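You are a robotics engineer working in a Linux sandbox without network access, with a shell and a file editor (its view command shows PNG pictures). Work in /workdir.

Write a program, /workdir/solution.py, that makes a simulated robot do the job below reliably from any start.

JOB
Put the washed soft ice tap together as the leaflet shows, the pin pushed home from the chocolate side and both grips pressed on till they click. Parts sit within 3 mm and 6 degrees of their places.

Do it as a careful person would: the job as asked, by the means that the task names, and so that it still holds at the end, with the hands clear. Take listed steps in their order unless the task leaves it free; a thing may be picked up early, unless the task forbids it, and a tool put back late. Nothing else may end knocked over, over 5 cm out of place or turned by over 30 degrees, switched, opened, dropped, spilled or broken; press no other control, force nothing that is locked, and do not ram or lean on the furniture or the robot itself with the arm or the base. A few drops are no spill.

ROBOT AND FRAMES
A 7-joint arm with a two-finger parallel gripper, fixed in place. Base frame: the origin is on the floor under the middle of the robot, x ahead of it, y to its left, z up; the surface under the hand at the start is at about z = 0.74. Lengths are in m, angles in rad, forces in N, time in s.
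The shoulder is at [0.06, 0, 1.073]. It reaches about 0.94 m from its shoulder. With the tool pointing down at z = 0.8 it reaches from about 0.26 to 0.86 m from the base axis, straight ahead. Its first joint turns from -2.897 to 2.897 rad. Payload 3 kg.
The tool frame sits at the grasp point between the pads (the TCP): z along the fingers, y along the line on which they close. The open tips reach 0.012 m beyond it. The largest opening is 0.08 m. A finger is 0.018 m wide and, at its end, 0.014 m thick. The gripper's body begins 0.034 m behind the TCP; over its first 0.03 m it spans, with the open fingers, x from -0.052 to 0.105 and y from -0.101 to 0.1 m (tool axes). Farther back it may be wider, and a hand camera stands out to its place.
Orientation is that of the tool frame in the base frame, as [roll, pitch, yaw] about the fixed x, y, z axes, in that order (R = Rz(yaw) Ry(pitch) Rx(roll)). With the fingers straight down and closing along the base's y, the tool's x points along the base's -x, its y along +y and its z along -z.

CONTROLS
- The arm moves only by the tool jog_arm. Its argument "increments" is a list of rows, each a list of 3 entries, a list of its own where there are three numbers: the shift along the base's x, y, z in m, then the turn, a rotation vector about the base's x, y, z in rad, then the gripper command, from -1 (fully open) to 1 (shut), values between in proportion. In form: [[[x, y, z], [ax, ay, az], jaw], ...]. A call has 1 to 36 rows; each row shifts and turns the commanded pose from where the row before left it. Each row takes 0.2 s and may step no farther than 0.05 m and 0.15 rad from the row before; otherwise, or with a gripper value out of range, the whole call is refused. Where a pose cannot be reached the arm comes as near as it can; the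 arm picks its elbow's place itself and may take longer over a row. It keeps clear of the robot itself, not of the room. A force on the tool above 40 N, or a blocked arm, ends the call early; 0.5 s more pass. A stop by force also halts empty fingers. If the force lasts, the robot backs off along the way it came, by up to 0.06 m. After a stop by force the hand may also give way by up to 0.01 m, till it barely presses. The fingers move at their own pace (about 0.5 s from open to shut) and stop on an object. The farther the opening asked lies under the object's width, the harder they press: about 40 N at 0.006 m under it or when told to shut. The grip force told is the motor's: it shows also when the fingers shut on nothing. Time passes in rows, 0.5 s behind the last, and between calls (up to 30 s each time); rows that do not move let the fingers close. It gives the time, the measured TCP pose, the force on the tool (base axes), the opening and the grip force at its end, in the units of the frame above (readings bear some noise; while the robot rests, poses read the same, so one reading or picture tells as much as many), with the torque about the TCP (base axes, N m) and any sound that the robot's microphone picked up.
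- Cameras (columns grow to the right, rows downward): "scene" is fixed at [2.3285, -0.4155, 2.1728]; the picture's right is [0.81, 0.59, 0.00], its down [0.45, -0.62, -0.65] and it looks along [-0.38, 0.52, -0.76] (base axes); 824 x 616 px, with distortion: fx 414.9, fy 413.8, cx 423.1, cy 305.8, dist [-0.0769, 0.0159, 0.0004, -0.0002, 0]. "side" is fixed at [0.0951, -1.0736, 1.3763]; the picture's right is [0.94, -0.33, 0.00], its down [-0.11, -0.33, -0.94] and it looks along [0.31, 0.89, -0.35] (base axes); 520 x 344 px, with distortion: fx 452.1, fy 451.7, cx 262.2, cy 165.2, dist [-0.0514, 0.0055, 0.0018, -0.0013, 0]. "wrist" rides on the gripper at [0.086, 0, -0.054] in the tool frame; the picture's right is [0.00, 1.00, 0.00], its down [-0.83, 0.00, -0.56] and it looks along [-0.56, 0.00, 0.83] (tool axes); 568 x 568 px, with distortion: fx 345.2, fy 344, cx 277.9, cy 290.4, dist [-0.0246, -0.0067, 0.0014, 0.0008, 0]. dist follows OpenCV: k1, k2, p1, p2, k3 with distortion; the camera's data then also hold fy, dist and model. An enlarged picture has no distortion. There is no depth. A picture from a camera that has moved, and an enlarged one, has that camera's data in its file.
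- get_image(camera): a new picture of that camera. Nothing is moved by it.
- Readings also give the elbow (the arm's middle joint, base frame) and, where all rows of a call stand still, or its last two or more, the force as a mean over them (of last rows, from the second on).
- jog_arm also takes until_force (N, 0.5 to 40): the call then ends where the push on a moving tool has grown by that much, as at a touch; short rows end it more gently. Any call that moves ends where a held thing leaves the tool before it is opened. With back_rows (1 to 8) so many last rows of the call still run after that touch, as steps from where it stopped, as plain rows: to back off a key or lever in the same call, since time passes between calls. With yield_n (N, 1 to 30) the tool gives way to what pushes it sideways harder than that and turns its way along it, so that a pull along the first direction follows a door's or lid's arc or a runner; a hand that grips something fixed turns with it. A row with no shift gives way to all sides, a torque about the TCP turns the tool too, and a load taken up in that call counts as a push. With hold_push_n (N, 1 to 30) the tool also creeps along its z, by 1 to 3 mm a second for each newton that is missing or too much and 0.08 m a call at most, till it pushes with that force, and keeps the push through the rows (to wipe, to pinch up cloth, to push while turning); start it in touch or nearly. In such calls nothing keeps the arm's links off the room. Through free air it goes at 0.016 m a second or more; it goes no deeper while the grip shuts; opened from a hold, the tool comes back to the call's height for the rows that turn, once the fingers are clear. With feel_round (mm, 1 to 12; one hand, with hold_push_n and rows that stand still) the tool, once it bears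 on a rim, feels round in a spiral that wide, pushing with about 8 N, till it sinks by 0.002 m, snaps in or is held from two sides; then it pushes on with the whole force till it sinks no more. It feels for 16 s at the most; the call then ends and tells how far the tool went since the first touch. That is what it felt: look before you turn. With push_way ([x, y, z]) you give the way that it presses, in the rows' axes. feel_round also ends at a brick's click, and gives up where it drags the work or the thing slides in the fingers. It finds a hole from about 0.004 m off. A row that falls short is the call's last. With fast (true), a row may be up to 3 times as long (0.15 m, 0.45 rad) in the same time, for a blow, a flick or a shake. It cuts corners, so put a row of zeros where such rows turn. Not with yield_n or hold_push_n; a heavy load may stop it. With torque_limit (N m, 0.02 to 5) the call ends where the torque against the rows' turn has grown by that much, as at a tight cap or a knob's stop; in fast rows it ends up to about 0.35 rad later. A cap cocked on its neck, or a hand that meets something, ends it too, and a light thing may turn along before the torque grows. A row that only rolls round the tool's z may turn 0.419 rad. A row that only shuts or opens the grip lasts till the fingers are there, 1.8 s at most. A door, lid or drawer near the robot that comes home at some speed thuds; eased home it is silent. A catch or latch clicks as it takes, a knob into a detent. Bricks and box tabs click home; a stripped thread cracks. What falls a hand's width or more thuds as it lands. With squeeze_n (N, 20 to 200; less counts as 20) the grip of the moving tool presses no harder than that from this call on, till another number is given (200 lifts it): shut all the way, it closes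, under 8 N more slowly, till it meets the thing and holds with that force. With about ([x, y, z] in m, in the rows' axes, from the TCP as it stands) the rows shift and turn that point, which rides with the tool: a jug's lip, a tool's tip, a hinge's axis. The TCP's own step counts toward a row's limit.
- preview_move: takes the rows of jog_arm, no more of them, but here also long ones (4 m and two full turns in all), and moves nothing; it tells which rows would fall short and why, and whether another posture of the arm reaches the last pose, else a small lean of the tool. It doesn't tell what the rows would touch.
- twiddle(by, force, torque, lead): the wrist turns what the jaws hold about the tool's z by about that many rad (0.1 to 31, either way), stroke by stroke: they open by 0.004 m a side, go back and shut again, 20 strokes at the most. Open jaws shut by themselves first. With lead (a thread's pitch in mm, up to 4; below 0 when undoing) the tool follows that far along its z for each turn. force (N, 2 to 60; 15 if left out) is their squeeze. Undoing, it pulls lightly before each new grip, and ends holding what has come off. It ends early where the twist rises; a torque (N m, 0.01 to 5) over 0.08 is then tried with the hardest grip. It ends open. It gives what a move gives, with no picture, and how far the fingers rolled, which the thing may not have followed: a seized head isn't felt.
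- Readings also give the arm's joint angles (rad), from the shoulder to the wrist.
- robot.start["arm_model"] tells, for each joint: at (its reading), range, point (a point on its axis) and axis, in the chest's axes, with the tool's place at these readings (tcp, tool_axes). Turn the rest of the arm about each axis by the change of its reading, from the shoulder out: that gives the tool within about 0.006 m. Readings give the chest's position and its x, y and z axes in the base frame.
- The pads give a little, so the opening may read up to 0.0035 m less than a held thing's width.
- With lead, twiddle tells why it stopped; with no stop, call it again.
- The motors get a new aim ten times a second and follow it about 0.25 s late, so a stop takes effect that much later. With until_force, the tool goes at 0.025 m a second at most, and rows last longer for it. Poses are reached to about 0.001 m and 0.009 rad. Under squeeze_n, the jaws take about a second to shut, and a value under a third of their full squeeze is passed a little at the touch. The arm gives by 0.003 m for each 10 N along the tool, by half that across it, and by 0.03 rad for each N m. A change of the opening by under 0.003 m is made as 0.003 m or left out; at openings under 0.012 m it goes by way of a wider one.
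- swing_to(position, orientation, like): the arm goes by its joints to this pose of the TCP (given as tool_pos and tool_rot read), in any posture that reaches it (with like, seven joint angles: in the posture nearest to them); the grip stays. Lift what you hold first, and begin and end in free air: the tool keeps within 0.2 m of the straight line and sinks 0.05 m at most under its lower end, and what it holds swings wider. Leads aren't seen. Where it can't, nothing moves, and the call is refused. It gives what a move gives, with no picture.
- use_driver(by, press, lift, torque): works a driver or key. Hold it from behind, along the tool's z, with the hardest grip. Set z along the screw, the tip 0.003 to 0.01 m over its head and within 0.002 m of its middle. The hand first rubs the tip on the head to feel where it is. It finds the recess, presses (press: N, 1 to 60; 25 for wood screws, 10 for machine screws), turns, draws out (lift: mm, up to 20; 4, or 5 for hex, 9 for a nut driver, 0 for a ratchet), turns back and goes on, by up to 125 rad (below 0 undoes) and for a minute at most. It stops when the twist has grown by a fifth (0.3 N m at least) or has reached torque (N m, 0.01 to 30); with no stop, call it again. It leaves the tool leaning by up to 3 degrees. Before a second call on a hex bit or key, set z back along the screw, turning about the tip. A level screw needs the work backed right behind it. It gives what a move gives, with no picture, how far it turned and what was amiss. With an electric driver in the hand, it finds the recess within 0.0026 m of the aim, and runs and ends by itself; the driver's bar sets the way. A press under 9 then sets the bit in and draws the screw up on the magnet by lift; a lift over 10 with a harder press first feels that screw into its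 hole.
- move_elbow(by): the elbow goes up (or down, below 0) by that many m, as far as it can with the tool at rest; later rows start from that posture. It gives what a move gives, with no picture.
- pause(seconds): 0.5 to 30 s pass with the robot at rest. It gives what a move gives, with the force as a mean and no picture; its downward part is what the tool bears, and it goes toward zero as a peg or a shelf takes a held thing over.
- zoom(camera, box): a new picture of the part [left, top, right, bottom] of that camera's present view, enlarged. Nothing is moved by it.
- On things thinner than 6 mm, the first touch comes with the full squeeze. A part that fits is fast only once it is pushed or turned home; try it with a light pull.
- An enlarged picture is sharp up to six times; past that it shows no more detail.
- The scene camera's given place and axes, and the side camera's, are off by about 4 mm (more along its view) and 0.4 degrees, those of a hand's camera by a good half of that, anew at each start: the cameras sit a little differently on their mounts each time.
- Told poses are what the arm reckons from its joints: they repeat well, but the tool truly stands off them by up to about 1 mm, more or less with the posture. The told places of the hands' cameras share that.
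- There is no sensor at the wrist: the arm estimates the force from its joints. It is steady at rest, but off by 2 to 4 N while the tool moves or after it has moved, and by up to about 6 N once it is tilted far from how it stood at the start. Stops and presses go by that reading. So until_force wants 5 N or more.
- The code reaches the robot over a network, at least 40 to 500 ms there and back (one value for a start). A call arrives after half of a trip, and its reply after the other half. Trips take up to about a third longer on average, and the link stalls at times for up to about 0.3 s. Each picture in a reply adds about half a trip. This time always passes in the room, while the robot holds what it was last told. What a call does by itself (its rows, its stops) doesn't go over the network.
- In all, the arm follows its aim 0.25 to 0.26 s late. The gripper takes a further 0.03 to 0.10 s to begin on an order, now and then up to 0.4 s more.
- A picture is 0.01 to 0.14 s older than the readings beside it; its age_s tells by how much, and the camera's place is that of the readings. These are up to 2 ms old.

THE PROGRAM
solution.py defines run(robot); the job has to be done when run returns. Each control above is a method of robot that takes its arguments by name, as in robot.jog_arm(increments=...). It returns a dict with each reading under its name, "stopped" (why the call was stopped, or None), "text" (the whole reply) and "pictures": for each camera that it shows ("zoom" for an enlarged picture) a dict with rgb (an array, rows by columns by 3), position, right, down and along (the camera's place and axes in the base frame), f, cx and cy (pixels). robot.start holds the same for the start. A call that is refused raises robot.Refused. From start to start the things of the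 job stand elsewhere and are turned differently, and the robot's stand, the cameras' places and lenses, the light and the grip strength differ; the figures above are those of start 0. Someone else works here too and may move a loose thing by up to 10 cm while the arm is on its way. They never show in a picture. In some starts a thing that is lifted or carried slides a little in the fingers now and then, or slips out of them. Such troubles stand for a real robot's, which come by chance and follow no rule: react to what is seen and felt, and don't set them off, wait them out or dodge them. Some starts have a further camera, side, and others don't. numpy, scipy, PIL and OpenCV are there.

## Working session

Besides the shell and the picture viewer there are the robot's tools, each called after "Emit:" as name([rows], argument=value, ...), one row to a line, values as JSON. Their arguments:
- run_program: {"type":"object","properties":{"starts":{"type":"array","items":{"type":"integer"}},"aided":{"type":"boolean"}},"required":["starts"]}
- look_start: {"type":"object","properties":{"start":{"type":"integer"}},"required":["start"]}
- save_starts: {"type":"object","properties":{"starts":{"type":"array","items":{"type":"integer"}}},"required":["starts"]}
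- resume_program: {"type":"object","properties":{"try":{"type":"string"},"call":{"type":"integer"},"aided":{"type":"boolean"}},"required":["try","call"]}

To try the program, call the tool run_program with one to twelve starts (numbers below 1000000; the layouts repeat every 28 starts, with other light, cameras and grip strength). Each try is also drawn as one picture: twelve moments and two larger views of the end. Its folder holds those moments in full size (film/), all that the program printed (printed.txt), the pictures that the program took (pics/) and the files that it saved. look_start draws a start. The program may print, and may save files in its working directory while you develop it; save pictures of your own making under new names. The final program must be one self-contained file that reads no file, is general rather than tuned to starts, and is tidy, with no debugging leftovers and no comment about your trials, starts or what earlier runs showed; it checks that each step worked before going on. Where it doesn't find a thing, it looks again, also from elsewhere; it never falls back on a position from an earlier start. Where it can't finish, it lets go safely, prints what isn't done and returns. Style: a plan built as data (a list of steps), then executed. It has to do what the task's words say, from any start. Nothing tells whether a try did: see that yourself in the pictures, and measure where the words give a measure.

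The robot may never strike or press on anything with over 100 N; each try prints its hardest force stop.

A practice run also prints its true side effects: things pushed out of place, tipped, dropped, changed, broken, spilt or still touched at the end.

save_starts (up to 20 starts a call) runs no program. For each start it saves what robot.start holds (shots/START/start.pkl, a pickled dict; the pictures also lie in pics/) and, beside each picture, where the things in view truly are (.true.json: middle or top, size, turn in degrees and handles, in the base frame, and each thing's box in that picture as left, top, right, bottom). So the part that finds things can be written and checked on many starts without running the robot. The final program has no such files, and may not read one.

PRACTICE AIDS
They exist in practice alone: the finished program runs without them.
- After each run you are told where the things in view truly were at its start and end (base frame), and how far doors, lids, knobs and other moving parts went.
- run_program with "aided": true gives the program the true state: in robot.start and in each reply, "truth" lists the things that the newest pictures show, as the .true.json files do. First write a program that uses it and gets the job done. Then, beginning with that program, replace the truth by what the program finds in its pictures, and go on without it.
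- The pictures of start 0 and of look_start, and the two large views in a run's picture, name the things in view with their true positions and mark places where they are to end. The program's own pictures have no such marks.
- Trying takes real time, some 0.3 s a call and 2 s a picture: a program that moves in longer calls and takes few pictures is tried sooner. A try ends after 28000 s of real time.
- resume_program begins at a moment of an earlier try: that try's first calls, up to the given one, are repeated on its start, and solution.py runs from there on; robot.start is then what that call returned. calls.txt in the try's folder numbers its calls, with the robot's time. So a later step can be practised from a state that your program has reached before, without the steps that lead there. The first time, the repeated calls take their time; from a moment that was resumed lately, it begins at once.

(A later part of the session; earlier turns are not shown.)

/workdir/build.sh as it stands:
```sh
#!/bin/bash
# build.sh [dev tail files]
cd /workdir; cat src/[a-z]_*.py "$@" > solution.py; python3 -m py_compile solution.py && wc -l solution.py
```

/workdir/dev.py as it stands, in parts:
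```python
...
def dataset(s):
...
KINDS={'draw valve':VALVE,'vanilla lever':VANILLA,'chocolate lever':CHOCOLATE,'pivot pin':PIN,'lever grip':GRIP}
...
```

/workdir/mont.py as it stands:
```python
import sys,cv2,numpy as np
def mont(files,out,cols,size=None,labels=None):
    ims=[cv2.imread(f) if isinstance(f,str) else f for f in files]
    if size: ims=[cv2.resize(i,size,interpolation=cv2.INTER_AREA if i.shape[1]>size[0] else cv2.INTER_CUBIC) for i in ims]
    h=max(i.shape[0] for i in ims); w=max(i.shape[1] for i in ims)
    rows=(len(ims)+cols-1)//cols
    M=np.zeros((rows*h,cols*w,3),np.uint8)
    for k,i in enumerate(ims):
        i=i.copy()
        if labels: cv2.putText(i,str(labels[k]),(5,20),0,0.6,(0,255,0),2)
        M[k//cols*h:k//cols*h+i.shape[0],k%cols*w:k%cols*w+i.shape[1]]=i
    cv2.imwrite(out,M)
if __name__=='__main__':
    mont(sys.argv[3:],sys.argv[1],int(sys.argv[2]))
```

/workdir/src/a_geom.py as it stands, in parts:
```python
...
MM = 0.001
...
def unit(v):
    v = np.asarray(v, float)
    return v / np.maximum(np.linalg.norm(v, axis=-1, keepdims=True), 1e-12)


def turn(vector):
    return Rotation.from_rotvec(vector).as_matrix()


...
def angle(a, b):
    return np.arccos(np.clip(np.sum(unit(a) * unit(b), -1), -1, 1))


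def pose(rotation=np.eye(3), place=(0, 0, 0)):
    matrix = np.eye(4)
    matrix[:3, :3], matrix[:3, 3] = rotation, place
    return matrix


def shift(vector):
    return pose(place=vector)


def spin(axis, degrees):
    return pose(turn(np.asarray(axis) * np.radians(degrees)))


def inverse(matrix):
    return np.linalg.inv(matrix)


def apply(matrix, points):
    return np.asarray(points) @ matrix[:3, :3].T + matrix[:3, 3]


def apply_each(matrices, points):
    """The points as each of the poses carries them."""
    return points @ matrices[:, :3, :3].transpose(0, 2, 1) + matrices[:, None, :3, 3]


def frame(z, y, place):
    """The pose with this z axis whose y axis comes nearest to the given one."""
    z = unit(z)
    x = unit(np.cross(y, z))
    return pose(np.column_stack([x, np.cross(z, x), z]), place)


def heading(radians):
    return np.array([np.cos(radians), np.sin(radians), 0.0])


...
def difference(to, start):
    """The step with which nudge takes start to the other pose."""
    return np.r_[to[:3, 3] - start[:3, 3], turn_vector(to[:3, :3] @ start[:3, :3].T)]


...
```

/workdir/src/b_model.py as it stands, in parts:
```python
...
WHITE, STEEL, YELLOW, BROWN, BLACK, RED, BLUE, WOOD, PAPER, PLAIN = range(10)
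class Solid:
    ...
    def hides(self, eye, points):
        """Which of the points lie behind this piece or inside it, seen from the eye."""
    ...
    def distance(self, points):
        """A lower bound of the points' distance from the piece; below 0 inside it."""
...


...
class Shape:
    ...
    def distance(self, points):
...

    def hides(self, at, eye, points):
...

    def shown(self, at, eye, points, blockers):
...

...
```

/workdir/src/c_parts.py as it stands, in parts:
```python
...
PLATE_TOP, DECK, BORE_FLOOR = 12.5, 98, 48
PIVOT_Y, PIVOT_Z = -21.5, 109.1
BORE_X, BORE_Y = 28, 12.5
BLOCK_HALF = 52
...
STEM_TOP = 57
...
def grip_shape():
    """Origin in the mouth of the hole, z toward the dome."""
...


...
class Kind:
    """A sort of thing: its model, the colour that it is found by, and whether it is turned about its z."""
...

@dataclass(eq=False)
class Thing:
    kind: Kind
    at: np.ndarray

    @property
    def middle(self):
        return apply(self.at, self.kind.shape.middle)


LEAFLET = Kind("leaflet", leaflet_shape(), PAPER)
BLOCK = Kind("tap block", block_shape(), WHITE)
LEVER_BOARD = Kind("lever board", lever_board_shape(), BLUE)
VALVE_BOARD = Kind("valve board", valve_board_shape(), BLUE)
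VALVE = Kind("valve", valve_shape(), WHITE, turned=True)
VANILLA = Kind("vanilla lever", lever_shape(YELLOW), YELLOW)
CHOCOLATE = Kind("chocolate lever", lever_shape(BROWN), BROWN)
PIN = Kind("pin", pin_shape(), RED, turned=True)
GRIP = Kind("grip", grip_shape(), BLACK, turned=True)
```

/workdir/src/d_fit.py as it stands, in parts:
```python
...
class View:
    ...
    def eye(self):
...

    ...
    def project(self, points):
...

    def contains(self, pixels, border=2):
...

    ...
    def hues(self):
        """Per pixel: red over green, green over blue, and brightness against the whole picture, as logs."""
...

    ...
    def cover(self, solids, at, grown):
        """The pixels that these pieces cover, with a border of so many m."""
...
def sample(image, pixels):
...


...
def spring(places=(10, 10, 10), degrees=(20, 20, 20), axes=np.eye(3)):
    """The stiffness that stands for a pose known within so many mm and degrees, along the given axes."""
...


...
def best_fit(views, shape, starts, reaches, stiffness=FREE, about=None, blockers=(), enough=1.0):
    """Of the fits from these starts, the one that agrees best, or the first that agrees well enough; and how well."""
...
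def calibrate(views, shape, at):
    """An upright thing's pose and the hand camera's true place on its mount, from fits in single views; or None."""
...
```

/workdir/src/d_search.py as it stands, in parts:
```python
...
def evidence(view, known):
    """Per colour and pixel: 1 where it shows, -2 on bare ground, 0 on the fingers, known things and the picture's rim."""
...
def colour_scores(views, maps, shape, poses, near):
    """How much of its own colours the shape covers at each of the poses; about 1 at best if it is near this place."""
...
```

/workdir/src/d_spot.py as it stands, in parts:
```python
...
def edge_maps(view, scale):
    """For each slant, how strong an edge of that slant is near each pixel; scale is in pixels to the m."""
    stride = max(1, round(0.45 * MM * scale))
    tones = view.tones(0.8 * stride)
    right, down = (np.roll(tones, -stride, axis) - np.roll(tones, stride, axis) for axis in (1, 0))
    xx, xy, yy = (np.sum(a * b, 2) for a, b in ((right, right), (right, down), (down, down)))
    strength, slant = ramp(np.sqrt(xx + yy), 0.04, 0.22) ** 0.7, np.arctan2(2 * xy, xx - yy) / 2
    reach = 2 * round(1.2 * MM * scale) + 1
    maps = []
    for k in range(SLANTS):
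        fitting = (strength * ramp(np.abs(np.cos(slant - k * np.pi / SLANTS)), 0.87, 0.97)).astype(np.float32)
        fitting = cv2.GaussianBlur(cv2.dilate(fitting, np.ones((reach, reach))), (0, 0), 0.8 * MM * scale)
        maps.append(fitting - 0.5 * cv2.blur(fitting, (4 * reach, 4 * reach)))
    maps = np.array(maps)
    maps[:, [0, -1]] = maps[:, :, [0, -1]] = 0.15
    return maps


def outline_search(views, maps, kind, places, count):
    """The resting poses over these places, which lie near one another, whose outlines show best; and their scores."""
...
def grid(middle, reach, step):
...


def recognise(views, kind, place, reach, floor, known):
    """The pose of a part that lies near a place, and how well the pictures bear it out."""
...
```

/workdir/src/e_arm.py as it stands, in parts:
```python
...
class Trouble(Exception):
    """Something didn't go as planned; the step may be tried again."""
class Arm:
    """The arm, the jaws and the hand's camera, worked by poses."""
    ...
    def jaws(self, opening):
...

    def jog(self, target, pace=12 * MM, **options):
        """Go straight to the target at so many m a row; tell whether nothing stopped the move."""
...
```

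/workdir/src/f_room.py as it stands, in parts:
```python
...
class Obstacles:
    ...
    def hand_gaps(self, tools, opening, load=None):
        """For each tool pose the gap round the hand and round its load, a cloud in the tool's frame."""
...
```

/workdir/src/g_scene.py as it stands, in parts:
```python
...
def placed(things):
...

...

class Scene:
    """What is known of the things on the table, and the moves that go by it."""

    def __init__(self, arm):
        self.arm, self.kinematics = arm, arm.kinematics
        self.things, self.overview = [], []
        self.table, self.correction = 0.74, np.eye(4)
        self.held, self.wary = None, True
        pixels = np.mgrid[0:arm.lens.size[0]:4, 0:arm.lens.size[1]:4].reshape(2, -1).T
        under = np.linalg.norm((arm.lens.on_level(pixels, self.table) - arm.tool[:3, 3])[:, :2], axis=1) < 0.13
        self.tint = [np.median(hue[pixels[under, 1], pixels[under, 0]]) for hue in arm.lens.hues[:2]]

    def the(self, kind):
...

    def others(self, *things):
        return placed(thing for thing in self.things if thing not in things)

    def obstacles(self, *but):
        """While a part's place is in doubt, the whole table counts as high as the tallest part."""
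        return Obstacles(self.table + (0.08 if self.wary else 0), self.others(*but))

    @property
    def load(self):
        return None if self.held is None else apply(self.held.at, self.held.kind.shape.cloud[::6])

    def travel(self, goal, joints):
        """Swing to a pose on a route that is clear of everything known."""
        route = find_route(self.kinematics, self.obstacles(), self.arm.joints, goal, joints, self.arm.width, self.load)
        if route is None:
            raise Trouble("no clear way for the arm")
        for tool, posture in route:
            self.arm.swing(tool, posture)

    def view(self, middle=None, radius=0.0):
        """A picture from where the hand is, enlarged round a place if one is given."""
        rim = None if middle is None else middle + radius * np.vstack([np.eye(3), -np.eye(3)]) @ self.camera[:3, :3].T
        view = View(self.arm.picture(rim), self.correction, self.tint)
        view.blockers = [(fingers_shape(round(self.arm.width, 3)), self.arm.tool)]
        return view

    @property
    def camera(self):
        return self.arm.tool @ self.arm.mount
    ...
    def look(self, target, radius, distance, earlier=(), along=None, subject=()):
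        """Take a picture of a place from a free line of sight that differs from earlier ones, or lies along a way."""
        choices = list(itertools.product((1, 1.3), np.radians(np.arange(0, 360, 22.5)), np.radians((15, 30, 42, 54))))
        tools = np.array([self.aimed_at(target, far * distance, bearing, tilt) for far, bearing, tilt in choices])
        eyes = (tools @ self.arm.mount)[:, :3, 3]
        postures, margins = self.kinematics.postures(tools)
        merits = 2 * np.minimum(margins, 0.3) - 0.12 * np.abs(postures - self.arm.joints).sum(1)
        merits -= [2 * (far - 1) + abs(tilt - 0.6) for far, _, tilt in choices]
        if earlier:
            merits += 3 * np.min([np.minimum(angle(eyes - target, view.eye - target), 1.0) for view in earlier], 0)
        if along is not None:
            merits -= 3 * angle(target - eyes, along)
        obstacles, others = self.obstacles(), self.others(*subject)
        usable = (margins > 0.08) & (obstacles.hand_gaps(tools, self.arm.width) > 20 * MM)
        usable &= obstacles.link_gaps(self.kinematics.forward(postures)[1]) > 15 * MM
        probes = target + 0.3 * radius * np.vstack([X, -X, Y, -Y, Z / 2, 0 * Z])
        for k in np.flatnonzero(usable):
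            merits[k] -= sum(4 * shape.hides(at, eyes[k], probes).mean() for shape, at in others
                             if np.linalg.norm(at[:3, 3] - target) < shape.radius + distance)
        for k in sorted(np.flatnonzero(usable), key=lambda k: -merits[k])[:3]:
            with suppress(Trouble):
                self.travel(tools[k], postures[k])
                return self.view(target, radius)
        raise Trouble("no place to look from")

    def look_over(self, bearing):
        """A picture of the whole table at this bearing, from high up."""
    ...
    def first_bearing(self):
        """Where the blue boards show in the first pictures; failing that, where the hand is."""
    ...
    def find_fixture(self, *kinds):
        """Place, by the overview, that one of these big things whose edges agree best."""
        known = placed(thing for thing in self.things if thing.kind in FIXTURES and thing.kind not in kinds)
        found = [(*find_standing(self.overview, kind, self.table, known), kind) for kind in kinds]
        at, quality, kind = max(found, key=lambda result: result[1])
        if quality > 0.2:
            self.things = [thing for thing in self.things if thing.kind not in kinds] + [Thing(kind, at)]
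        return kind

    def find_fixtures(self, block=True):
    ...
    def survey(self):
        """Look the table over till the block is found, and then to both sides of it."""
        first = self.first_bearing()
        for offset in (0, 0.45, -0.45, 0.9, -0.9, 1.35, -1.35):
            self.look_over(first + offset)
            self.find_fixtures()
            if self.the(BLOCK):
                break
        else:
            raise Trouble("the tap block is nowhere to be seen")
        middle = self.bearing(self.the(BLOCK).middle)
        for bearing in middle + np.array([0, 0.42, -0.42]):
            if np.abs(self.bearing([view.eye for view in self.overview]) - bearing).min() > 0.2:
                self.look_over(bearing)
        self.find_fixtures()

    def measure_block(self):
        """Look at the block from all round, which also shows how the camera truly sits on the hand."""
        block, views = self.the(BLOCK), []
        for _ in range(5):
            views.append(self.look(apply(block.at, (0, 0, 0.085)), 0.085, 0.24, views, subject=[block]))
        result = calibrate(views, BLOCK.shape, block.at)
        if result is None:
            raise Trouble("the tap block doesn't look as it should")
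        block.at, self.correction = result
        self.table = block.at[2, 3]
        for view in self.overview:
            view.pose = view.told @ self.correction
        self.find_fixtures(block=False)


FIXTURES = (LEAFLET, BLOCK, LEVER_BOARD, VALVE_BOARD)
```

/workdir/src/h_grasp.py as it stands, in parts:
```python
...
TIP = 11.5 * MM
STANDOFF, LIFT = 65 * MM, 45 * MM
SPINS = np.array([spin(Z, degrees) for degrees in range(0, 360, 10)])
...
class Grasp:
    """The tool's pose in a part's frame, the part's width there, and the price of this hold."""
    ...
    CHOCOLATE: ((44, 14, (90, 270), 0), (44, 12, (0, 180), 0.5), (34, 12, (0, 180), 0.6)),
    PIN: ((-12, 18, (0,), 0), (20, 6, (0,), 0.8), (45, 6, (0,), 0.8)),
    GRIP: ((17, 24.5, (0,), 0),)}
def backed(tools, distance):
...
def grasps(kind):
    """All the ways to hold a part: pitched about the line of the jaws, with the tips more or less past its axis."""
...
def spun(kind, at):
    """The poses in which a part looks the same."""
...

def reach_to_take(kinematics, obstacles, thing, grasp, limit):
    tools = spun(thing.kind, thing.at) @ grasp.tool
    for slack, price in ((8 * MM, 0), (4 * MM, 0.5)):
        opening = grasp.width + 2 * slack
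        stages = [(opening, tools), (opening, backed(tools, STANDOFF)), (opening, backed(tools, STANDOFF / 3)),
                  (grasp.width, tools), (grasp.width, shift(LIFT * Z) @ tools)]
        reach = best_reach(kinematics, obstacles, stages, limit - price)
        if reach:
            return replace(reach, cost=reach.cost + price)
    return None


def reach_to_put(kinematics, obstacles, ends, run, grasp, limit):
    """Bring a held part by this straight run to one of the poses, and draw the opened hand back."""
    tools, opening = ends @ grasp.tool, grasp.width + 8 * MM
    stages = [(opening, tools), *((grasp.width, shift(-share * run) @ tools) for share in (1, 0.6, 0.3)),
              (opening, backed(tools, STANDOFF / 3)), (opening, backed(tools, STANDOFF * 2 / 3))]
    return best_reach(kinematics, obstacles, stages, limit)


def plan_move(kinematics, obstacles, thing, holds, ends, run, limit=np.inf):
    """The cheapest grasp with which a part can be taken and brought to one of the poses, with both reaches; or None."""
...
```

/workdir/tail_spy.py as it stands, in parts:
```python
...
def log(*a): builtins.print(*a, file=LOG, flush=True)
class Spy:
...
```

View /workdir/v/a.png

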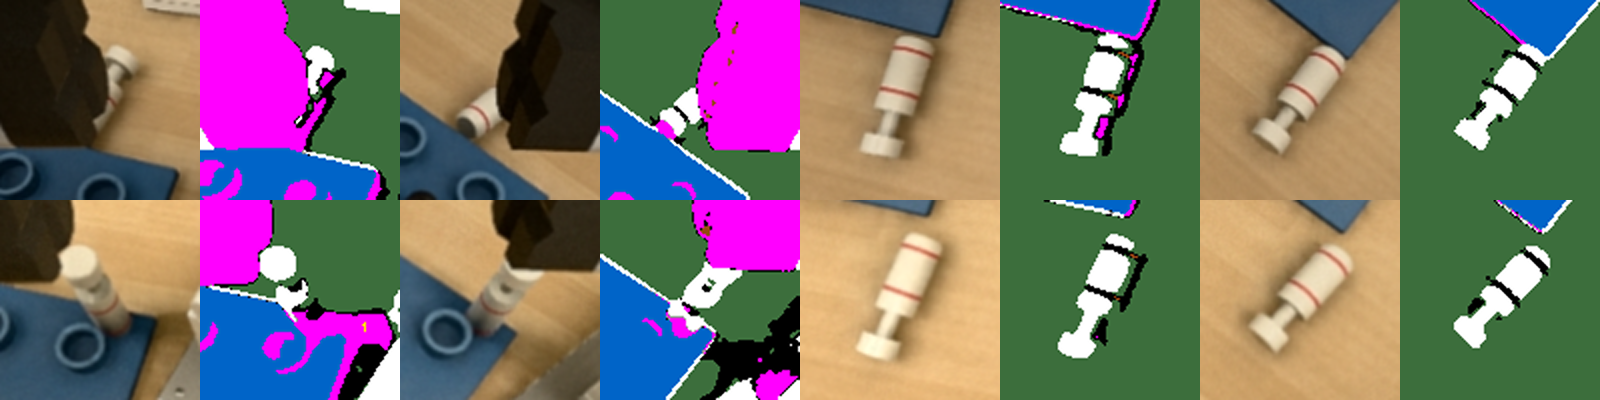

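```bash
cd /workdir && cat tail_data.py && cat > t20.py <<'E'
from dev import *
res=pickle.load(open('res.pkl','rb'))
for s in (0,1,2,4,6,7,8,9,11,13,16,17,18):
    D=dataset(s); known=placed(t for t in D['things'] if t.kind.colour!=BLUE); out=f'{s}:'
    for i,(t,vs) in enumerate(D['parts']):
        k=KINDS[t['name']]
        if k not in (VANILLA,CHOCOLATE): continue
        at,q=recognise(vs,k,np.array(t['centre']),0.015,D['table'],known)
        o=CHOCOLATE if k is VANILLA else VANILLA
        at2,q2=recognise(vs,o,np.array(t['centre']),0.015,D['table'],known)
        H=[]
        for v in vs:
            d=k.shape.dots; P=apply(at,d[:,:3]); ok=k.shape.shown(at,v.eye,P,v.blockers)&(np.sum((d[:,3:6]@at[:3,:3].T)*unit(v.eye-P),1)>0.4)
            px=v.project(P[ok]); H.append([np.median(sample(h,px[None])) for h in v.hues])
        H=np.mean(H,0)-[*D['tint'],0]
        out+=f" {k.name[:4]} {q:.2f}/{q2:.2f} {H}"
    print(out,flush=True)
E
python3 t20.py
```

```text
import pickle, time
class Spy:
    def __init__(s, robot):
        s.r, s.start, s.Refused, s.truth, s.n = robot, robot.start, robot.Refused, [], 0
        s.note(robot.start)
    def note(s, o):
        for t in o.get('truth') or []:
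            s.truth = [u for u in s.truth if not (u['name'] == t['name'] and np.linalg.norm(np.subtract(u['centre'], t['centre'])) < 0.004)] + [t]
    def __getattr__(s, name):
        def call(**k):
            o = getattr(s.r, name)(**k); s.note(o); s.n += 1
            return o
        return call
def run(robot):
    robot = Spy(robot); arm = Arm(robot); sc = Scene(arm); log = []; t0=time.process_time()
    view = sc.view
    def spy_view(*a):
        v = view(*a); log.append(dict(call=robot.n, tool=arm.tool, width=arm.width, tag=tag)); return v
    sc.view = spy_view
    tag = 'over'; sc.survey()
    tag = 'block'; sc.measure_block()
    rnd = np.random.default_rng(1)
    parts = [t for t in robot.truth if t['name'] in ('draw valve', 'vanilla lever', 'chocolate lever', 'pivot pin', 'lever grip')]
    for t in sorted(parts, key=lambda t: sc.bearing(t['centre'])):
        tag = t; views = []
        c = np.array(t['centre']) + np.r_[rnd.normal(size=2) * 0.008, 0]; c[2] = sc.table + 0.03
        for k in range(2):
            views.append(sc.look(c, 0.09 if 'pin' in t['name'] else 0.07, 0.22, views))
    pickle.dump(dict(log=log, things=[(t.kind.name, t.at) for t in sc.things], corr=sc.correction, tint=sc.tint, truth=robot.truth, table=sc.table, mounts=arm.mounts), open('data.pkl', 'wb'))
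    print(len(parts), [t.kind.name[:5] for t in sc.things], round(sc.table,4), round(time.process_time()-t0))
0: choc 0.92/0.92 [ 0.5   0.66 -1.34] vani 0.95/0.94 [-0.02  1.34 -0.  ]
1: choc 0.91/0.91 [ 0.44  1.02 -1.3 ] vani 0.96/0.96 [-0.04  1.42  0.02]
2: choc 0.91/0.91 [ 0.43  0.43 -1.29] vani 0.90/0.92 [-0.05  0.76  0.26]
4: choc 0.88/0.95 [ 0.55  0.77 -1.42] vani 0.90/0.91 [-0.03  0.7   0.25]
6: choc 0.90/0.92 [ 0.58  0.84 -1.55] vani 0.94/0.94 [-0.03  1.43 -0.05]
7: vani 0.93/0.93 [-0.01  1.34 -0.  ] choc 0.91/0.90 [ 0.37  0.98 -1.15]
8: choc 0.87/0.88 [ 0.44  0.5  -1.19] vani 0.82/0.84 [-0.05  0.57  0.19]
9: choc 0.74/0.74 [ 0.48  0.4  -1.19] vani 0.96/0.96 [-0.01  1.34 -0.18]
11: vani 0.93/0.94 [-0.01  1.34  0.18] choc 0.95/0.96 [ 0.47  0.67 -1.3 ]
13: vani 0.60/0.61 [-0.01  1.12 -0.05] choc 0.89/0.86 [ 0.32  0.46 -0.88]
16: choc 0.94/0.95 [ 0.51  0.17 -1.18] vani 0.91/0.91 [-0.12  0.5   0.31]
17: choc 0.90/0.90 [ 0.62  0.4  -1.66] vani 0.94/0.95 [-0.01  1.38 -0.09]
18: vani 0.94/0.94 [-0.01  0.96  0.14] choc 0.82/0.87 [ 0.51  1.11 -1.51]
```

```bash
cd /workdir && cp -r src /tmp/src_bak2 && python3 - <<'E'
import re
def sub(f,a,b,n=1):
    s=open(f).read(); assert s.count(a)>=1,(f,a); open(f,'w').write(s.replace(a,b) if n==0 else s.replace(a,b,n))
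# parts
sub('src/c_parts.py','''
    @property
    def anchor(self):
        """The middle of its own colour."""
        return self.shape.dots[self.shape.dots[:, 6] == self.colour, :3].mean(0)
''','''
    def nearest(self, target, at):
        """The pose that looks like the target and takes the least turn from the given one."""
        return frame(target[:3, 2], at[:3, 1], target[:3, 3]) if self.turned else target
''')
sub('src/c_parts.py','''GRIP = Kind("grip", grip_shape(), BLACK, turned=True)
''','''GRIP = Kind("grip", grip_shape(), BLACK, turned=True)
FIXTURES = (LEAFLET, BLOCK, LEVER_BOARD, VALVE_BOARD)
LEVERS = (VANILLA, CHOCOLATE)
PARTS = (VALVE, VALVE, *LEVERS, PIN, GRIP, GRIP)
''')
sub('src/g_scene.py','''

FIXTURES = (LEAFLET, BLOCK, LEVER_BOARD, VALVE_BOARD)
''','')
# spotting
sub('src/d_spot.py','''    maps[:, [0, -1]] = maps[:, :, [0, -1]] = 0.15
    return maps
''','''    maps[:, [0, -1]] = maps[:, :, [0, -1]] = 0.15
    for shape, at in view.blockers:
        maps[:, view.cover(shape.solids, at, 0.5 * MM)] = 0.25
    return maps
''')
open('src/d_spot.py','a').write('''

def lever_flavour(views, at):
    """Which lever lies at this pose: the chocolate one is darker and redder than the table."""
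    shape, browns = VANILLA.shape, []
    points, normals = apply(at, shape.dots[:, :3]), shape.dots[:, 3:6] @ at[:3, :3].T
    for view in views:
        shows = shape.shown(at, view.eye, points, view.blockers) & (np.sum(normals * unit(view.eye - points), 1) > 0.4)
        browns += [*sample(view.hues[0] - view.tint[0] - 0.3 * view.hues[2], view.project(points)[None])[0, shows]]
    return CHOCOLATE if browns and np.median(browns) > 0.3 else VANILLA


def suggestions(views, kinds, places, known):
    """Rows of a score, a kind and a place where wide pictures seem to show such a part, best first."""
    probes = places + 15 * MM * Z
    shows, bare = [], np.zeros(len(places), bool)
    for view in views:
        ground = cv2.blur(np.maximum(view.colours[WOOD], view.colours[BLUE]), (9, 9))
        pixels = view.project(probes)
        shown = view.contains(pixels, 10)
        for shape, at in [*known, *view.blockers]:
            shown[shown] = ~shape.hides(at, view.eye, probes[shown])
        column, row = pixels[shown].astype(int).T
        bare[shown] |= cv2.erode(ground, np.ones((11, 11)))[row, column] > 0.6
        shows.append(shown)
    tiles = {}
    for place, shown in zip(places[~bare], np.transpose(shows)[~bare]):
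        if shown.any():
            tiles.setdefault(tuple(place[:2] // 0.05), []).append((place, shown))
    edges = [edge_maps(view, view.f / (view.eye[2] - places[0, 2])) for view in views]
    colours, found = [evidence(view, []) for view in views], []
    for kind in dict.fromkeys(kinds):
        middles, scores = [np.zeros((0, 3))], [[]]
        for tile in tiles.values():
            members, shown = map(np.array, zip(*tile))
            chosen = np.flatnonzero(shown.sum(0) >= 0.7 * shown.sum(0).max())
            seeing, their_edges, their_colours = ([items[k] for k in chosen] for items in (views, edges, colours))
            poses, outlines = outline_search(seeing, their_edges, kind, members, 40)
            tones = colour_scores(seeing, their_colours, kind.shape, poses, members[0])
            middles.append(apply_each(poses, kind.shape.middle[None])[:, 0])
            scores.append(outlines + 0.2 * np.minimum(tones, 0.6) - 0.03 * (len(chosen) == 1))
        middles, scores = np.vstack(middles), np.concatenate(scores)
        for _ in range(kinds.count(kind) + 2):
            if len(scores) and scores.max() > 0.3:
                found.append((scores.max(), kind, middles[scores.argmax()]))
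                scores[np.linalg.norm((middles - found[-1][2])[:, :2], axis=1) < 22 * MM] = 0
    return sorted(found, key=lambda row: -row[0])
''')
E
cat > t18.py <<'E'
from dev import *
for s in map(int,sys.argv[1:]):
    D=dataset(s); views=D['over']; t0=time.time(); table=D['table']
    known=placed(t for t in D['things'] if t.kind.colour!=BLUE)
    B=[t for t in D['things'] if t.kind is BLOCK][0].at
    places=grid(B[:3,3],0.55,4*MM); r=np.linalg.norm(places[:,:2]-(0.06,0),axis=1); places=places[(r>0.3)&(r<0.95)]
    out=f'{s}:'
    S=suggestions(views,list(PARTS),places,known)
    for kind in dict.fromkeys(PARTS):
        tr=[t['centre'] for t,_ in D['parts'] if KINDS[t['name']] is kind]
        out+=f' |{kind.name[:4]}'
        for sc,k,p in S:
            if k is kind: out+=f" {'+' if np.linalg.norm(np.array(tr)-p,axis=1).min()<0.015 else '-'}{sc:.2f}"
    print(out,round(time.time()-t0),flush=True)
E
(python3 t18.py 0 1 2 4 6 7 8 & python3 t18.py 9 11 13 16 17 18; wait)
```

```text
9: |valv +0.55 +0.44 -0.40 -0.37 |vani +0.65 -0.53 -0.41 |choc +0.66 -0.46 -0.32 |pin +0.70 -0.47 -0.39 |grip +0.68 +0.65 -0.56 -0.53 14
0: |valv +0.66 +0.58 -0.46 -0.44 |vani +0.66 -0.49 -0.34 |choc +0.65 -0.48 -0.34 |pin +0.72 -0.45 -0.45 |grip +0.68 +0.66 -0.53 -0.52 15
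11: |valv +0.67 +0.65 -0.50 -0.43 |vani +0.72 -0.45 -0.37 |choc +0.61 -0.53 -0.35 |pin +0.72 -0.45 -0.43 |grip +0.76 +0.74 -0.57 -0.54 13
1: |valv +0.61 +0.58 -0.47 -0.45 |vani +0.71 -0.51 -0.39 |choc +0.67 -0.52 -0.34 |pin +0.73 -0.50 -0.45 |grip +0.75 +0.73 -0.51 -0.50 14
13: |valv +0.66 -0.43 -0.43 +0.42 |vani +0.55 -0.48 -0.47 |choc +0.51 -0.37 -0.35 |pin +0.70 -0.48 -0.45 |grip +0.73 +0.68 -0.49 -0.47 15
2: |valv +0.64 +0.59 -0.56 -0.44 |vani +0.64 -0.57 -0.44 |choc +0.55 -0.42 -0.38 |pin +0.69 -0.50 -0.39 |grip +0.73 +0.70 -0.57 -0.52 15
4: |valv +0.78 +0.64 -0.42 -0.41 |vani +0.65 -0.54 -0.47 |choc +0.59 -0.44 -0.36 |pin +0.71 -0.47 -0.47 |grip +0.69 +0.69 -0.52 -0.51 12
16: |valv +0.71 +0.65 -0.54 -0.42 |vani +0.63 -0.53 -0.49 |choc +0.64 -0.43 -0.34 |pin +0.72 -0.49 -0.44 |grip +0.74 +0.73 -0.60 -0.54 12
17: |valv +0.64 +0.60 -0.45 -0.40 |vani +0.63 -0.47 -0.42 |choc +0.65 -0.44 -0.33 |pin +0.73 -0.43 -0.42 |grip +0.79 +0.67 -0.62 -0.51 15
6: |valv +0.66 -0.45 -0.44 -0.44 |vani +0.67 -0.42 -0.36 |choc +0.61 -0.48 -0.36 |pin +0.67 -0.45 -0.44 |grip +0.77 +0.74 -0.55 -0.50 17
18: |valv +0.59 +0.57 -0.49 -0.45 |vani +0.70 -0.46 -0.42 |choc +0.50 -0.49 -0.32 |pin +0.66 -0.45 -0.44 |grip +0.75 +0.72 -0.50 -0.50 13
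7: |valv +0.58 -0.45 -0.42 -0.41 |vani +0.66 -0.52 -0.42 |choc -0.46 +0.45 -0.33 |pin +0.70 -0.51 -0.44 |grip +0.76 +0.71 -0.52 -0.52 13
8: |valv +0.75 +0.65 -0.47 -0.41 |vani +0.68 -0.56 -0.51 |choc +0.60 -0.49 -0.47 |pin +0.72 -0.49 -0.48 |grip +0.76 +0.66 -0.60 -0.50 12
```

```bash
cd /workdir && python3 - <<'E'
def sub(f,a,b,n=1):
    s=open(f).read(); assert s.count(a)>=1,(f,a); open(f,'w').write(s.replace(a,b) if n==0 else s.replace(a,b,n))
g='src/g_scene.py'
sub(g,'''class Scene:
''','''@dataclass(eq=False)
class Hold:
    """A part between the fingers: its pose in the tool's frame and the opening that it gave."""
    kind: Kind
    at: np.ndarray
    width: float


class Scene:
''')
sub(g,'''        self.things, self.overview = [], []
''','''        self.things, self.seated, self.overview = [], {}, []
''')
sub(g,'''    def obstacles(self, *but):''','''    def loose(self, kind):
        return [thing for thing in self.things if thing.kind is kind and thing not in self.seated.values()]

    def missing(self):
        kinds = list(PARTS)
        for thing in [*self.things, self.held]:
            if thing and thing.kind in kinds:
                kinds.remove(thing.kind)
        return kinds

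    def note(self, kind, at):
        """Note where a big thing stands; what is seated in the block goes with it."""
        thing = self.the(kind)
        if thing is None:
            self.things.append(Thing(kind, at))
            return
        if kind is BLOCK:
            for part in self.seated.values():
                part.at = at @ inverse(thing.at) @ part.at
        thing.at = at

    def forget(self, thing):
        self.things.remove(thing)
        self.seated = {step: part for step, part in self.seated.items() if part is not thing}

    def obstacles(self, *but):''')
sub(g,'''    def view(self, middle=None, radius=0.0):''','''    def view(self, middle=None, radius=0.0, of_load=False):''')
sub(g,'''self.arm.tool)]
        return view
''','''self.arm.tool)]
        if self.held and not of_load:
            view.blockers.append((self.held.kind.shape, self.arm.tool @ self.held.at))
        return view
''')
sub(g,"obstacles.hand_gaps(tools, self.arm.width) > 20 * MM","obstacles.hand_gaps(tools, self.arm.width, self.load) > 20 * MM")
sub(g,'''            self.things = [thing for thing in self.things if thing.kind not in kinds] + [Thing(kind, at)]
        return kind
''','''            self.things = [thing for thing in self.things if thing.kind is kind or thing.kind not in kinds]
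            self.note(kind, at)
        return kind
''')
sub(g,'''        first = self.first_bearing()
''','''        first = self.bearing(self.the(BLOCK).middle) if self.the(BLOCK) else self.first_bearing()
        self.overview, self.wary = [], True
        if not self.held:
            self.arm.jaws(14 * MM)
''')
sub(g,'''        result = calibrate(views, BLOCK.shape, block.at)
''','''            views[-1].blockers += placed(self.seated.values())
        result = calibrate(views, BLOCK.shape, block.at)
''')
sub(g,'''        block.at, self.correction = result
''','''        self.note(BLOCK, result[0])
        self.correction = result[1]
''')
open(g,'a').write('''
    def check_block(self, view):
        """Correct the block's pose by a picture of it."""
        block = self.the(BLOCK)
        at, quality = best_fit([view], BLOCK.shape, [block.at], (4, 3, 2, 1.2, 0.7, 0.4),
                               spring((2, 2, 0.4), (0.1, 0.1, 1)), blockers=self.others(block))
        if quality < 0.5:
            raise Trouble("the tap block is no longer where it was")
        self.note(BLOCK, at)

    def examine(self, kind, place):
        """Look at a place from two sides, and note the part if it is there."""
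        views, place = [], np.r_[place[:2], self.table + 0.03]
        known = placed(thing for thing in self.things if thing.kind.colour != BLUE)
        for reach, needed in ((22 * MM, 0.45), (22 * MM, 0.58)):
            views.append(self.look(place, kind.shape.radius + 0.03, 0.22, views))
            at, quality = recognise(views, kind, place, reach, self.table, known)
            if quality < needed:
                return
        part = Thing(lever_flavour(views, at) if kind in LEVERS else kind, at)
        if part.kind in self.missing() and not self.taken(part.middle):
            self.things.append(part)

    def taken(self, place):
        """Whether a part that is already known lies at this place."""
        return any(thing.kind in PARTS and np.linalg.norm(thing.middle - place) < 14 * MM for thing in self.things)

    def look_about(self, turn):
        """A new overview from nearer by: pictures of the table all round the block."""
        middle, self.overview = self.the(BLOCK).at[:3, 3], []
        for bearing in self.bearing(middle) + turn + np.radians([0, 60, 120, 180, 240, 300]):
            with suppress(Trouble):
                self.overview.append(self.look(middle + 0.22 * heading(bearing), 0.4, 0.38))

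    def find_parts(self):
        """Search for all the parts whose places are not known."""
        places = grid(self.the(BLOCK).at[:3, 3], 0.55, 4 * MM)
        reach = np.linalg.norm((places - self.kinematics.shoulder)[:, :2], axis=1)
        places = places[(reach > 0.25) & (reach < 0.97)]
        for attempt in range(3):
            if not self.missing():
                break
            if attempt:
                self.look_about(0.5 * attempt)
            known = placed(thing for thing in self.things if thing.kind.colour != BLUE)
            for _, kind, place in suggestions(self.overview, self.missing(), places, known):
                if kind in self.missing() and not self.taken(place):
                    with suppress(Trouble):
                        self.examine(kind, place)
        self.wary = False

    def take_stock(self):
        """Find out where everything is."""
        self.survey()
        self.measure_block()
        self.free_places = self.find_free_places()
        self.find_parts()

    def find_free_places(self):
        """Places near the robot, each with the share of bare table that the overview shows round it."""
        places = []
        for reach, offset in itertools.product((0.38, 0.43, 0.48), np.linspace(-0.8, 0.8, 11)):
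            place = self.kinematics.shoulder * (1, 1, 0) + reach * heading(self.bearing(self.the(BLOCK).middle) + offset)
            patch, shares = grid(place + self.table * Z, 0.07, 0.01), [0]
            for view in self.overview:
                pixels = view.project(patch)
                shares.append(np.mean(sample(view.colours[WOOD], pixels[None])[0] * view.contains(pixels)))
            places.append((place + self.table * Z, max(shares) - 0.3 * abs(offset) - abs(reach - 0.43)))
        return places

    def free_place(self, *but):
        """The best place to set a part down."""
        tree = self.obstacles(*but).tree
        return max(self.free_places, key=lambda row: row[1] + 10 * min(tree.query(row[0])[0], 0.14))[0]
''')
sub(g,"self.things, self.seated, self.overview = [], {}, []","self.things, self.seated, self.overview, self.free_places = [], {}, [], []")

h='src/h_grasp.py'
sub(h,'''def reach_to_take(kinematics, obstacles, thing, grasp, limit):
    tools = spun(thing.kind, thing.at) @ grasp.tool
''','''def reach_to_take(kinematics, obstacles, thing, grasp, limit, end=None):
    """Grasp a part and lift it; or bring it straight to the given end and draw the opened hand back."""
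    tools = spun(thing.kind, thing.at) @ grasp.tool
''')
sub(h,'''                  (grasp.width, tools), (grasp.width, shift(LIFT * Z) @ tools)]
''','''                  (grasp.width, tools)]
        if end is None:
            stages.append((grasp.width, shift(LIFT * Z) @ tools))
        else:
            ends = spun(thing.kind, end) @ grasp.tool
            stages += [(grasp.width, ends), (opening, ends), (opening, backed(ends, RETREAT))]
''')
sub(h,"backed(tools, STANDOFF * 2 / 3)","backed(tools, RETREAT)")
sub(h,"STANDOFF, LIFT = 65 * MM, 45 * MM","STANDOFF, RETREAT, LIFT = 65 * MM, 45 * MM, 45 * MM")
sub(h,"PIN: ((-12, 18, (0,), 0), (20","PIN: ((-12, 18, (0,), 0), (-16, 18, (0,), 0.3), (20")
E
cat > src/i_plan.py <<'E'


# ---------------------------------------------------------------- the plan


@dataclass(frozen=True, eq=False)
class Step:
    """A part and its seat, in the block's frame.

    The part comes along the way from so far off (lead), and meets the seat at depth from home. It is pushed with
    force at most, up to over past home. It may be let go of on the way, where it stands short of home by a rest.
    """
    words: str
    kind: Kind
    home: np.ndarray
    way: np.ndarray
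    lead: float
    depth: float
    force: float
    over: float
    rests: tuple = (0.0,)
    clearance: float = 0.0


def valve_step(words, side):
    return Step(words, VALVE, shift(np.array([side * BORE_X, BORE_Y, BORE_FLOOR]) * MM), -Z,
                lead=80 * MM, depth=50 * MM, force=10, over=3 * MM)


def lever_step(words, kind, side):
    return Step(words, kind, shift(np.array([side * BORE_X, PIVOT_Y, PIVOT_Z]) * MM), Y,
                lead=68 * MM, depth=54 * MM, force=8, over=0.3 * MM, clearance=1.5 * MM)


def pin_step(words):
    return Step(words, PIN, frame(-X, Z, np.array([BLOCK_HALF, PIVOT_Y, PIVOT_Z]) * MM), -X,
                lead=122 * MM, depth=109 * MM, force=8, over=3 * MM, rests=(0.0, 32 * MM, 58 * MM))


def grip_step(words, side):
    return Step(words, GRIP, shift(np.array([side * BORE_X, PIVOT_Y, PIVOT_Z + STEM_TOP]) * MM), -Z,
                lead=35 * MM, depth=10 * MM, force=30, over=12 * MM)


PLAN = [
    valve_step("drop a valve into the vanilla bore", -1),
    valve_step("drop a valve into the chocolate bore", 1),
    lever_step("slide the vanilla lever onto its valve", VANILLA, -1),
    lever_step("slide the chocolate lever onto its valve", CHOCOLATE, 1),
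    pin_step("push the pin home from the chocolate side"),
    grip_step("press a grip onto the vanilla lever", -1),
    grip_step("press a grip onto the chocolate lever", 1),
]
E
cat > src/j_work.py <<'E'


# ---------------------------------------------------------------- doing the steps


@dataclass(frozen=True, eq=False)
class Goal:
    """Poses to bring a part to by a straight run, at a price: in its seat, so far short of home, or on the table."""
    ends: np.ndarray
    run: np.ndarray
    price: float
    short: float = None


def is_square(kind, tool):
    """Whether this hold is true enough for the seat: a lever's flanks have to lie on the pads."""
    return kind.turned or abs(tool[0, 1]) > 0.9


class Fitter:
    """Carries out the steps of the plan, by what it sees and feels."""

    def __init__(self, robot):
        self.arm = Arm(robot)
        self.scene, self.kinematics = Scene(self.arm), self.arm.kinematics
        self.stale, self.views = True, []
        self.spoilt, self.detours = set(), 0

    def carry_out(self, step):
        self.spoilt, self.detours, troubles = set(), 0, 0
        for _ in range(30):
            try:
                if self.advance(step):
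                    return
            except Trouble as trouble:
                print(f"{step.words}: {trouble}")
                self.recover()
                troubles += 1
                if troubles > 6:
                    break
        raise Trouble("it wouldn't work")

    def advance(self, step):
        """Do the next thing that the step calls for; tell whether it is done."""
        if self.stale:
            self.scene.take_stock()
            self.stale = False
        elif self.scene.held:
            self.put(step)
        elif step not in self.scene.seated:
            self.pick(step)
        elif self.is_home(step):
            return True
        else:
            self.push(step)
        return False

    def recover(self):
        """Note what the fingers still hold, and get the hand up and away."""
        arm, scene = self.arm, self.scene
        if scene.held and abs(arm.width - scene.held.width) > 3 * MM:
            scene.held = None
        self.stale, self.views = True, []
        with suppress(Trouble):
            self.rise()

    def rise(self):
        arm, scene = self.arm, self.scene
        if scene.the(BLOCK) and arm.tool[2, 3] < scene.table + 0.2:
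            scene.wary = False
            scene.look_over(scene.bearing(arm.tool[:3, 3]))

    def seat(self, step):
        """The part's pose at home and its way there, in the base frame."""
        block = self.scene.the(BLOCK).at
        return block @ step.home, block[:3, :3] @ step.way

    def goals(self, step, *but):
        """The seat, or else a free place, from which the part is easier to take as the seat needs it."""
        scene, kind = self.scene, step.kind
        home, way = self.seat(step)
        for short in step.rests:
            end = shift(step.clearance * Z - short * way) @ home
            yield Goal(spun(kind, end), (step.lead - short) * way, (short > 0) + short / 0.06, short)
        place = scene.free_place(*but)
        facing = pose(turn((scene.bearing(place) - scene.bearing(home[:3, 3])) * Z) @ home[:3, :3])
        inward = spin(Z, np.degrees(scene.bearing(place))) @ spin(Y, -90)
        fitted = [spin(Z, yaw) @ facing for yaw in ((0,) if kind in (VALVE, GRIP) else range(-60, 61, 30))]
        lying = [spin(Z, yaw) @ inward for yaw in (-90, -45, 0, 45, 90)]
        for attitudes, price in ((fitted, 3), (lying, 5)):
            ends = [shift(place - apply(face, kind.shape.middle) * (1, 1, 0)
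                          - apply(face, kind.shape.corners)[:, 2].min() * Z) @ face for face in attitudes]
            yield Goal(np.vstack([spun(kind, end) for end in ends]), -30 * MM * Z, price + 3 * self.detours)

    def pick(self, step):
        """Take up the part that is easiest to bring to the seat."""
        scene, best, limit = self.scene, None, np.inf
        if not scene.loose(step.kind):
            raise Trouble(f"no {step.kind.name} is to be seen")
        for part in scene.loose(step.kind):
            obstacles = scene.obstacles(part)
            for goal in self.goals(step, part):
                holds = [grasp for grasp in grasps(step.kind) if grasp not in self.spoilt
                         and (goal.short is None or is_square(step.kind, grasp.tool))]
                move = plan_move(self.kinematics, obstacles, part, holds, goal.ends, goal.run, limit - goal.price)
                if move:
                    best, limit = (part, *move[:2]), goal.price + sum(item.cost for item in move)
        if best is None:
            raise Trouble(f"the {step.kind.name} can't be taken where it lies")
        self.grasp(*best)
        if not self.arm.jog(shift(LIFT * Z) @ self.arm.aim, 6 * MM):
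            raise Trouble(f"the {step.kind.name} didn't come up")
        self.check_hold()

    def grasp(self, part, grasp, reach):
        """Make sure that the part is still there, and close the fingers on it."""
        arm, scene, shape = self.arm, self.scene, part.kind.shape
        self.spoilt.add(grasp)
        self.views = []
        arm.jaws(reach.opening)
        scene.travel(reach.entry, reach.joints)
        view = scene.view(part.middle, shape.radius + 5 * MM)
        at, quality = best_fit([view], shape, [part.at], (3, 2, 1.2, 0.7, 0.4), spring((1.5, 1.5, 0.5), (1, 1, 2)),
                               blockers=scene.others(part))
        if quality < 0.45:
            scene.forget(part)
            raise Trouble(f"the {part.kind.name} is no longer where it was")
        tool = at @ inverse(part.at) @ reach.tool
        arrived = arm.jog(backed(tool, 30 * MM), 4 * MM, until_force=10) and arm.jog(tool, 1.5 * MM, until_force=8)
        scene.forget(part)
        if arrived:
            arm.jaws(0)
        if not arrived or abs(arm.width + MM - grasp.width) > 2.5 * MM:
            self.let_go(reach.opening)
            raise Trouble(f"the fingers missed the {part.kind.name}")
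        error = (inverse(arm.tool) @ tool)[:3, 3] * (1, 0, 1)
        scene.held = Hold(part.kind, shift(error) @ inverse(grasp.tool), arm.width)
        self.spoilt.remove(grasp)

    def let_go(self, opening):
        """Open the fingers and draw them back."""
        self.arm.jaws(opening)
        self.scene.held = None
        self.arm.jog(backed(self.arm.aim, RETREAT), 5 * MM)

    def check_hold(self):
        """See how the part sits in the fingers, in which it may have slid."""
        arm, hold = self.arm, self.scene.held
        if abs(arm.width - hold.width) > 3 * MM:
            raise Trouble(f"the {hold.kind.name} has slipped out of the fingers")
        shape, tool = hold.kind.shape, arm.tool
        view = self.scene.view(apply(tool @ hold.at, shape.middle), shape.radius + 8 * MM, of_load=True)
        at, quality = best_fit([view], shape, [tool @ hold.at], (2, 1.2, 0.7, 0.4),
                               spring((0.7, 0.3, 0.7), (0.3, 1, 0.3), tool[:3, :3]), tool[:3, 3])
        slides = [tool @ shift(np.array([x, 0, z]) * MM) @ spin(Y, pitch) @ hold.at
                  for pitch in (0, -8, 8, -18, 18) for x, z in ((0, 0), (0, 5), (5, 0), (-5, 0))]
        slid, better = best_fit([view], shape, slides, (4, 3, 2, 1.2, 0.7, 0.4),
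                                spring((4, 0.3, 4), (0.3, 8, 0.3), tool[:3, :3]), tool[:3, 3], enough=0.85)
        hold.at = inverse(tool) @ (slid if better > quality + 0.1 else at)

    def put(self, step):
        """Bring the held part to its seat or, where the hold doesn't allow that, set it down."""
        scene, hold, best, limit = self.scene, self.scene.held, None, np.inf
        grasp, obstacles = Grasp(inverse(hold.at), hold.width + MM, 0), scene.obstacles()
        for goal in self.goals(step):
            if goal.short is None or is_square(hold.kind, grasp.tool):
                reach = reach_to_put(self.kinematics, obstacles, goal.ends, goal.run, grasp, limit - goal.price)
                if reach:
                    best, limit = (goal, reach), goal.price + reach.cost
        if best is None:
            raise Trouble(f"the {hold.kind.name} can't be put anywhere as it is held")
        goal, reach = best
        scene.travel(reach.entry, reach.joints)
        self.check_hold()
        if goal.short is None:
            self.set_down(reach.tool @ inverse(grasp.tool), reach.opening)
        else:
            self.insert(step, goal.short, reach.opening)

    def set_down(self, end, opening):
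        arm, scene, kind = self.arm, self.scene, self.scene.held.kind
        tool = end @ inverse(scene.held.at)
        arm.jog(shift(6 * MM * Z) @ tool, 3 * MM, until_force=8) and arm.jog(shift(-5 * MM * Z) @ tool, 0.7 * MM, until_force=6)
        if abs(arm.tool[2, 3] - tool[2, 3]) > 4 * MM:
            arm.jog(shift(30 * MM * Z) @ tool, 5 * MM)
            raise Trouble(f"the {kind.name} didn't meet the table where it should")
        self.let_go(opening)
        self.detours += 1
        scene.things.append(Thing(kind, end))

    def insert(self, step, short, opening):
        """Bring the held part into its seat; where it catches, try a little to the side."""
        arm, scene, hold = self.arm, self.scene, self.scene.held
        scene.check_block(scene.view(apply(scene.the(BLOCK).at, 85 * MM * Z), 90 * MM))
        home, way = self.seat(step)
        home = hold.kind.nearest(home, arm.tool @ hold.at)
        across = scene.the(BLOCK).at[:3, 1 if step.kind is PIN else 0]
        offsets = [(0, 0), (0.9, 0), (-0.9, 0), (0, 1), (0, -1), (1.8, 0), (-1.8, 0)]
        for aside in np.array(offsets) * (1.5 if hold.kind.turned else 1) * MM @ [across, np.cross(across, way)]:
            end = shift(aside + step.clearance * Z) @ home @ inverse(hold.at)
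            if not arm.jog(shift(-(step.depth + 5 * MM) * way) @ end, 3 * MM, until_force=10):
                break
            if self.press(step, end, short) < max(short + 4 * MM, 0.3 * step.depth):
                return self.leave(step, opening)
            arm.jog(shift(-(step.depth + 5 * MM) * way) @ end, 3 * MM)
        arm.jog(shift(-step.lead * way) @ end, 3 * MM)
        raise Trouble(f"the {hold.kind.name} won't go in")

    def press(self, step, end, short=0.0):
        """Push the held part along its way till it stops or is far enough; tell how far it is from home."""
        way = self.seat(step)[1]
        self.arm.jog(shift((-short if short else step.over) * way) @ end, MM, until_force=step.force)
        return (end[:3, 3] - self.arm.tool[:3, 3]) @ way

    def leave(self, step, opening):
        """Let go of the held part in its seat."""
        arm, scene = self.arm, self.scene
        if step.clearance:
            arm.jog(shift(-0.7 * step.clearance * Z) @ arm.aim)
        part = scene.seated[step] = Thing(step.kind, arm.tool @ scene.held.at)
        scene.things.append(part)
        self.let_go(opening)

    def is_home(self, step):
        """See where the part is in its seat; tell whether that is home."""
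        scene, part, shape = self.scene, self.scene.seated[step], step.kind.shape
        cloud = apply(part.at, shape.cloud)
        middle = np.median(cloud[BLOCK.shape.distance(apply(inverse(scene.the(BLOCK).at), cloud)) > 0], 0)
        views = []
        for _ in range(3):
            views.append(scene.look(middle, 80 * MM, 0.2, views, subject=[part]))
            scene.check_block(views[-1])
            home, way = self.seat(step)
            home = part.kind.nearest(home, part.at)
            short = np.clip((home[:3, 3] - part.at[:3, 3]) @ way, 0, None)
            starts = [shift(-back * way) @ home for back in (short, *np.arange(0, step.depth + 5 * MM, 5 * MM))]
            stiffness = spring(np.abs(step.way) * 4 + 0.7, (4 if step.kind in (*LEVERS, GRIP) else 1, 1, 1),
                               scene.the(BLOCK).at[:3, :3])
            at, quality = best_fit(views, shape, starts, (3, 2, 1.2, 0.7, 0.4), stiffness, blockers=scene.others(part),
                                   enough=0.75)
            if quality > 0.55:
                part.at = at
                error = difference(part.kind.nearest(at, home), home)
                if np.linalg.norm(error[:3]) < 2 * MM and np.linalg.norm(error[3:]) < np.radians(4):
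                    return True
                if len(views) > 1:
                    return False
        scene.forget(part)
        raise Trouble(f"the {part.kind.name} isn't in its seat")

    def push(self, step):
        """Take hold of a part that is in its seat, and bring it home."""
        scene, part = self.scene, self.scene.seated[step]
        home = part.kind.nearest(self.seat(step)[0], part.at)
        best, limit, obstacles = None, np.inf, scene.obstacles(part)
        for grasp in sorted(grasps(part.kind), key=lambda grasp: grasp.cost):
            if grasp not in self.spoilt:
                reach = reach_to_take(self.kinematics, obstacles, part, grasp, limit - grasp.cost, home)
                if reach:
                    best, limit = (grasp, reach), grasp.cost + reach.cost
        if best is None:
            raise Trouble(f"the {part.kind.name} can't be reached in its seat")
        self.grasp(part, *best)
        home = part.kind.nearest(home, self.arm.tool @ scene.held.at)
        self.press(step, shift(step.clearance * Z) @ home @ inverse(scene.held.at))
        self.leave(step, best[1].opening)

    def finish(self):
        """Leave nothing in the fingers, and the hand clear of the work."""
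        with suppress(Trouble):
            self.rise()


def run(robot):
    fitter, undone = Fitter(robot), list(PLAN)
    try:
        while undone:
            fitter.carry_out(undone[0])
            undone.pop(0)
    except Trouble:
        print("Not done:", "; ".join(step.words for step in undone))
    fitter.finish()
E
cat > tail_dev.py <<'E'

import sys, traceback
def _wrap_fit():
    g = globals(); bf = best_fit
    def spy_fit(views, shape, starts, *a, **k):
        at, q = bf(views, shape, starts, *a, **k)
        who = sys._getframe(1).f_code.co_name
        if who not in ('calibrate', 'find_standing') and at is not None:
            d = difference(at @ shift(shape.middle), starts[0] @ shift(shape.middle))
            mid = apply(at, shape.middle)
            T = [t for t in ROBOT.last.get('truth') or [] if (KINDS.get(t['name']) or BLOCK).shape is shape and (t['name'] in KINDS or 'block' in t['name'])]
            tr = min([(np.array(t['centre']) - mid) * 1000 for t in T], key=np.linalg.norm, default='')
            log(f'  fit {who} q{q:.2f} at{(mid*1000).round(1)} tilt{np.degrees(angle(at[:3,2],Z)):.0f} d{(d[:3]*1000).round(1)}{np.degrees(d[3:]).round(1)}', tr if isinstance(tr, str) else f'true{tr.round(1)}')
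        return at, q
    g['best_fit'] = spy_fit
_wrap_fit()
def _trace(cls, *names):
    for name in names:
        def wrap(f, name=name):
            def g(self, *a, **k):
                t0 = time.process_time()
                d = []
                for x in a:
                    if isinstance(x, Step): d.append(x.words)
                    elif isinstance(x, Kind): d.append(x.name)
                    elif isinstance(x, Grasp): d.append(f'grasp z{x.tool[:3,2].round(2)} p{(x.tool[:3,3]*1000).round()} c{x.cost:.1f}')
                    elif isinstance(x, Reach): d.append(f'reach z{x.tool[:3,2].round(2)} c{x.cost:.1f} o{x.opening*1000:.0f}')
                    elif isinstance(x, float): d.append(round(x, 3))
                    elif isinstance(x, np.ndarray) and x.size == 3: d.append((x*1000).round())
                log(f'{name.upper()}', *d, f'cpu{t0:.0f}')
                try: r = f(self, *a, **k)
                except Trouble as e:
                    log(f'TROUBLE in {name}: {e}'); raise
                if isinstance(r, (bool, float, np.bool_)): log(f'  {name} ->', r)
                return r
            return g
        setattr(cls, name, wrap(getattr(cls, name)))
_trace(Fitter, 'pick', 'grasp', 'put', 'set_down', 'insert', 'press', 'is_home', 'push', 'recover')
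_trace(Scene, 'survey', 'measure_block', 'examine', 'look_about', 'find_parts')
_run = run
def run(robot):
    global ROBOT
    ROBOT = Spy(robot); t0 = time.time()
    try: _run(ROBOT)
    except Exception:
        log(traceback.format_exc()); raise
    finally: print(f'calls {ROBOT.n} cpu {time.process_time():.0f} real {time.time()-t0:.0f}')
E
./build.sh tail_spy.py tail_dev.py
```

```text
1971 solution.py
```

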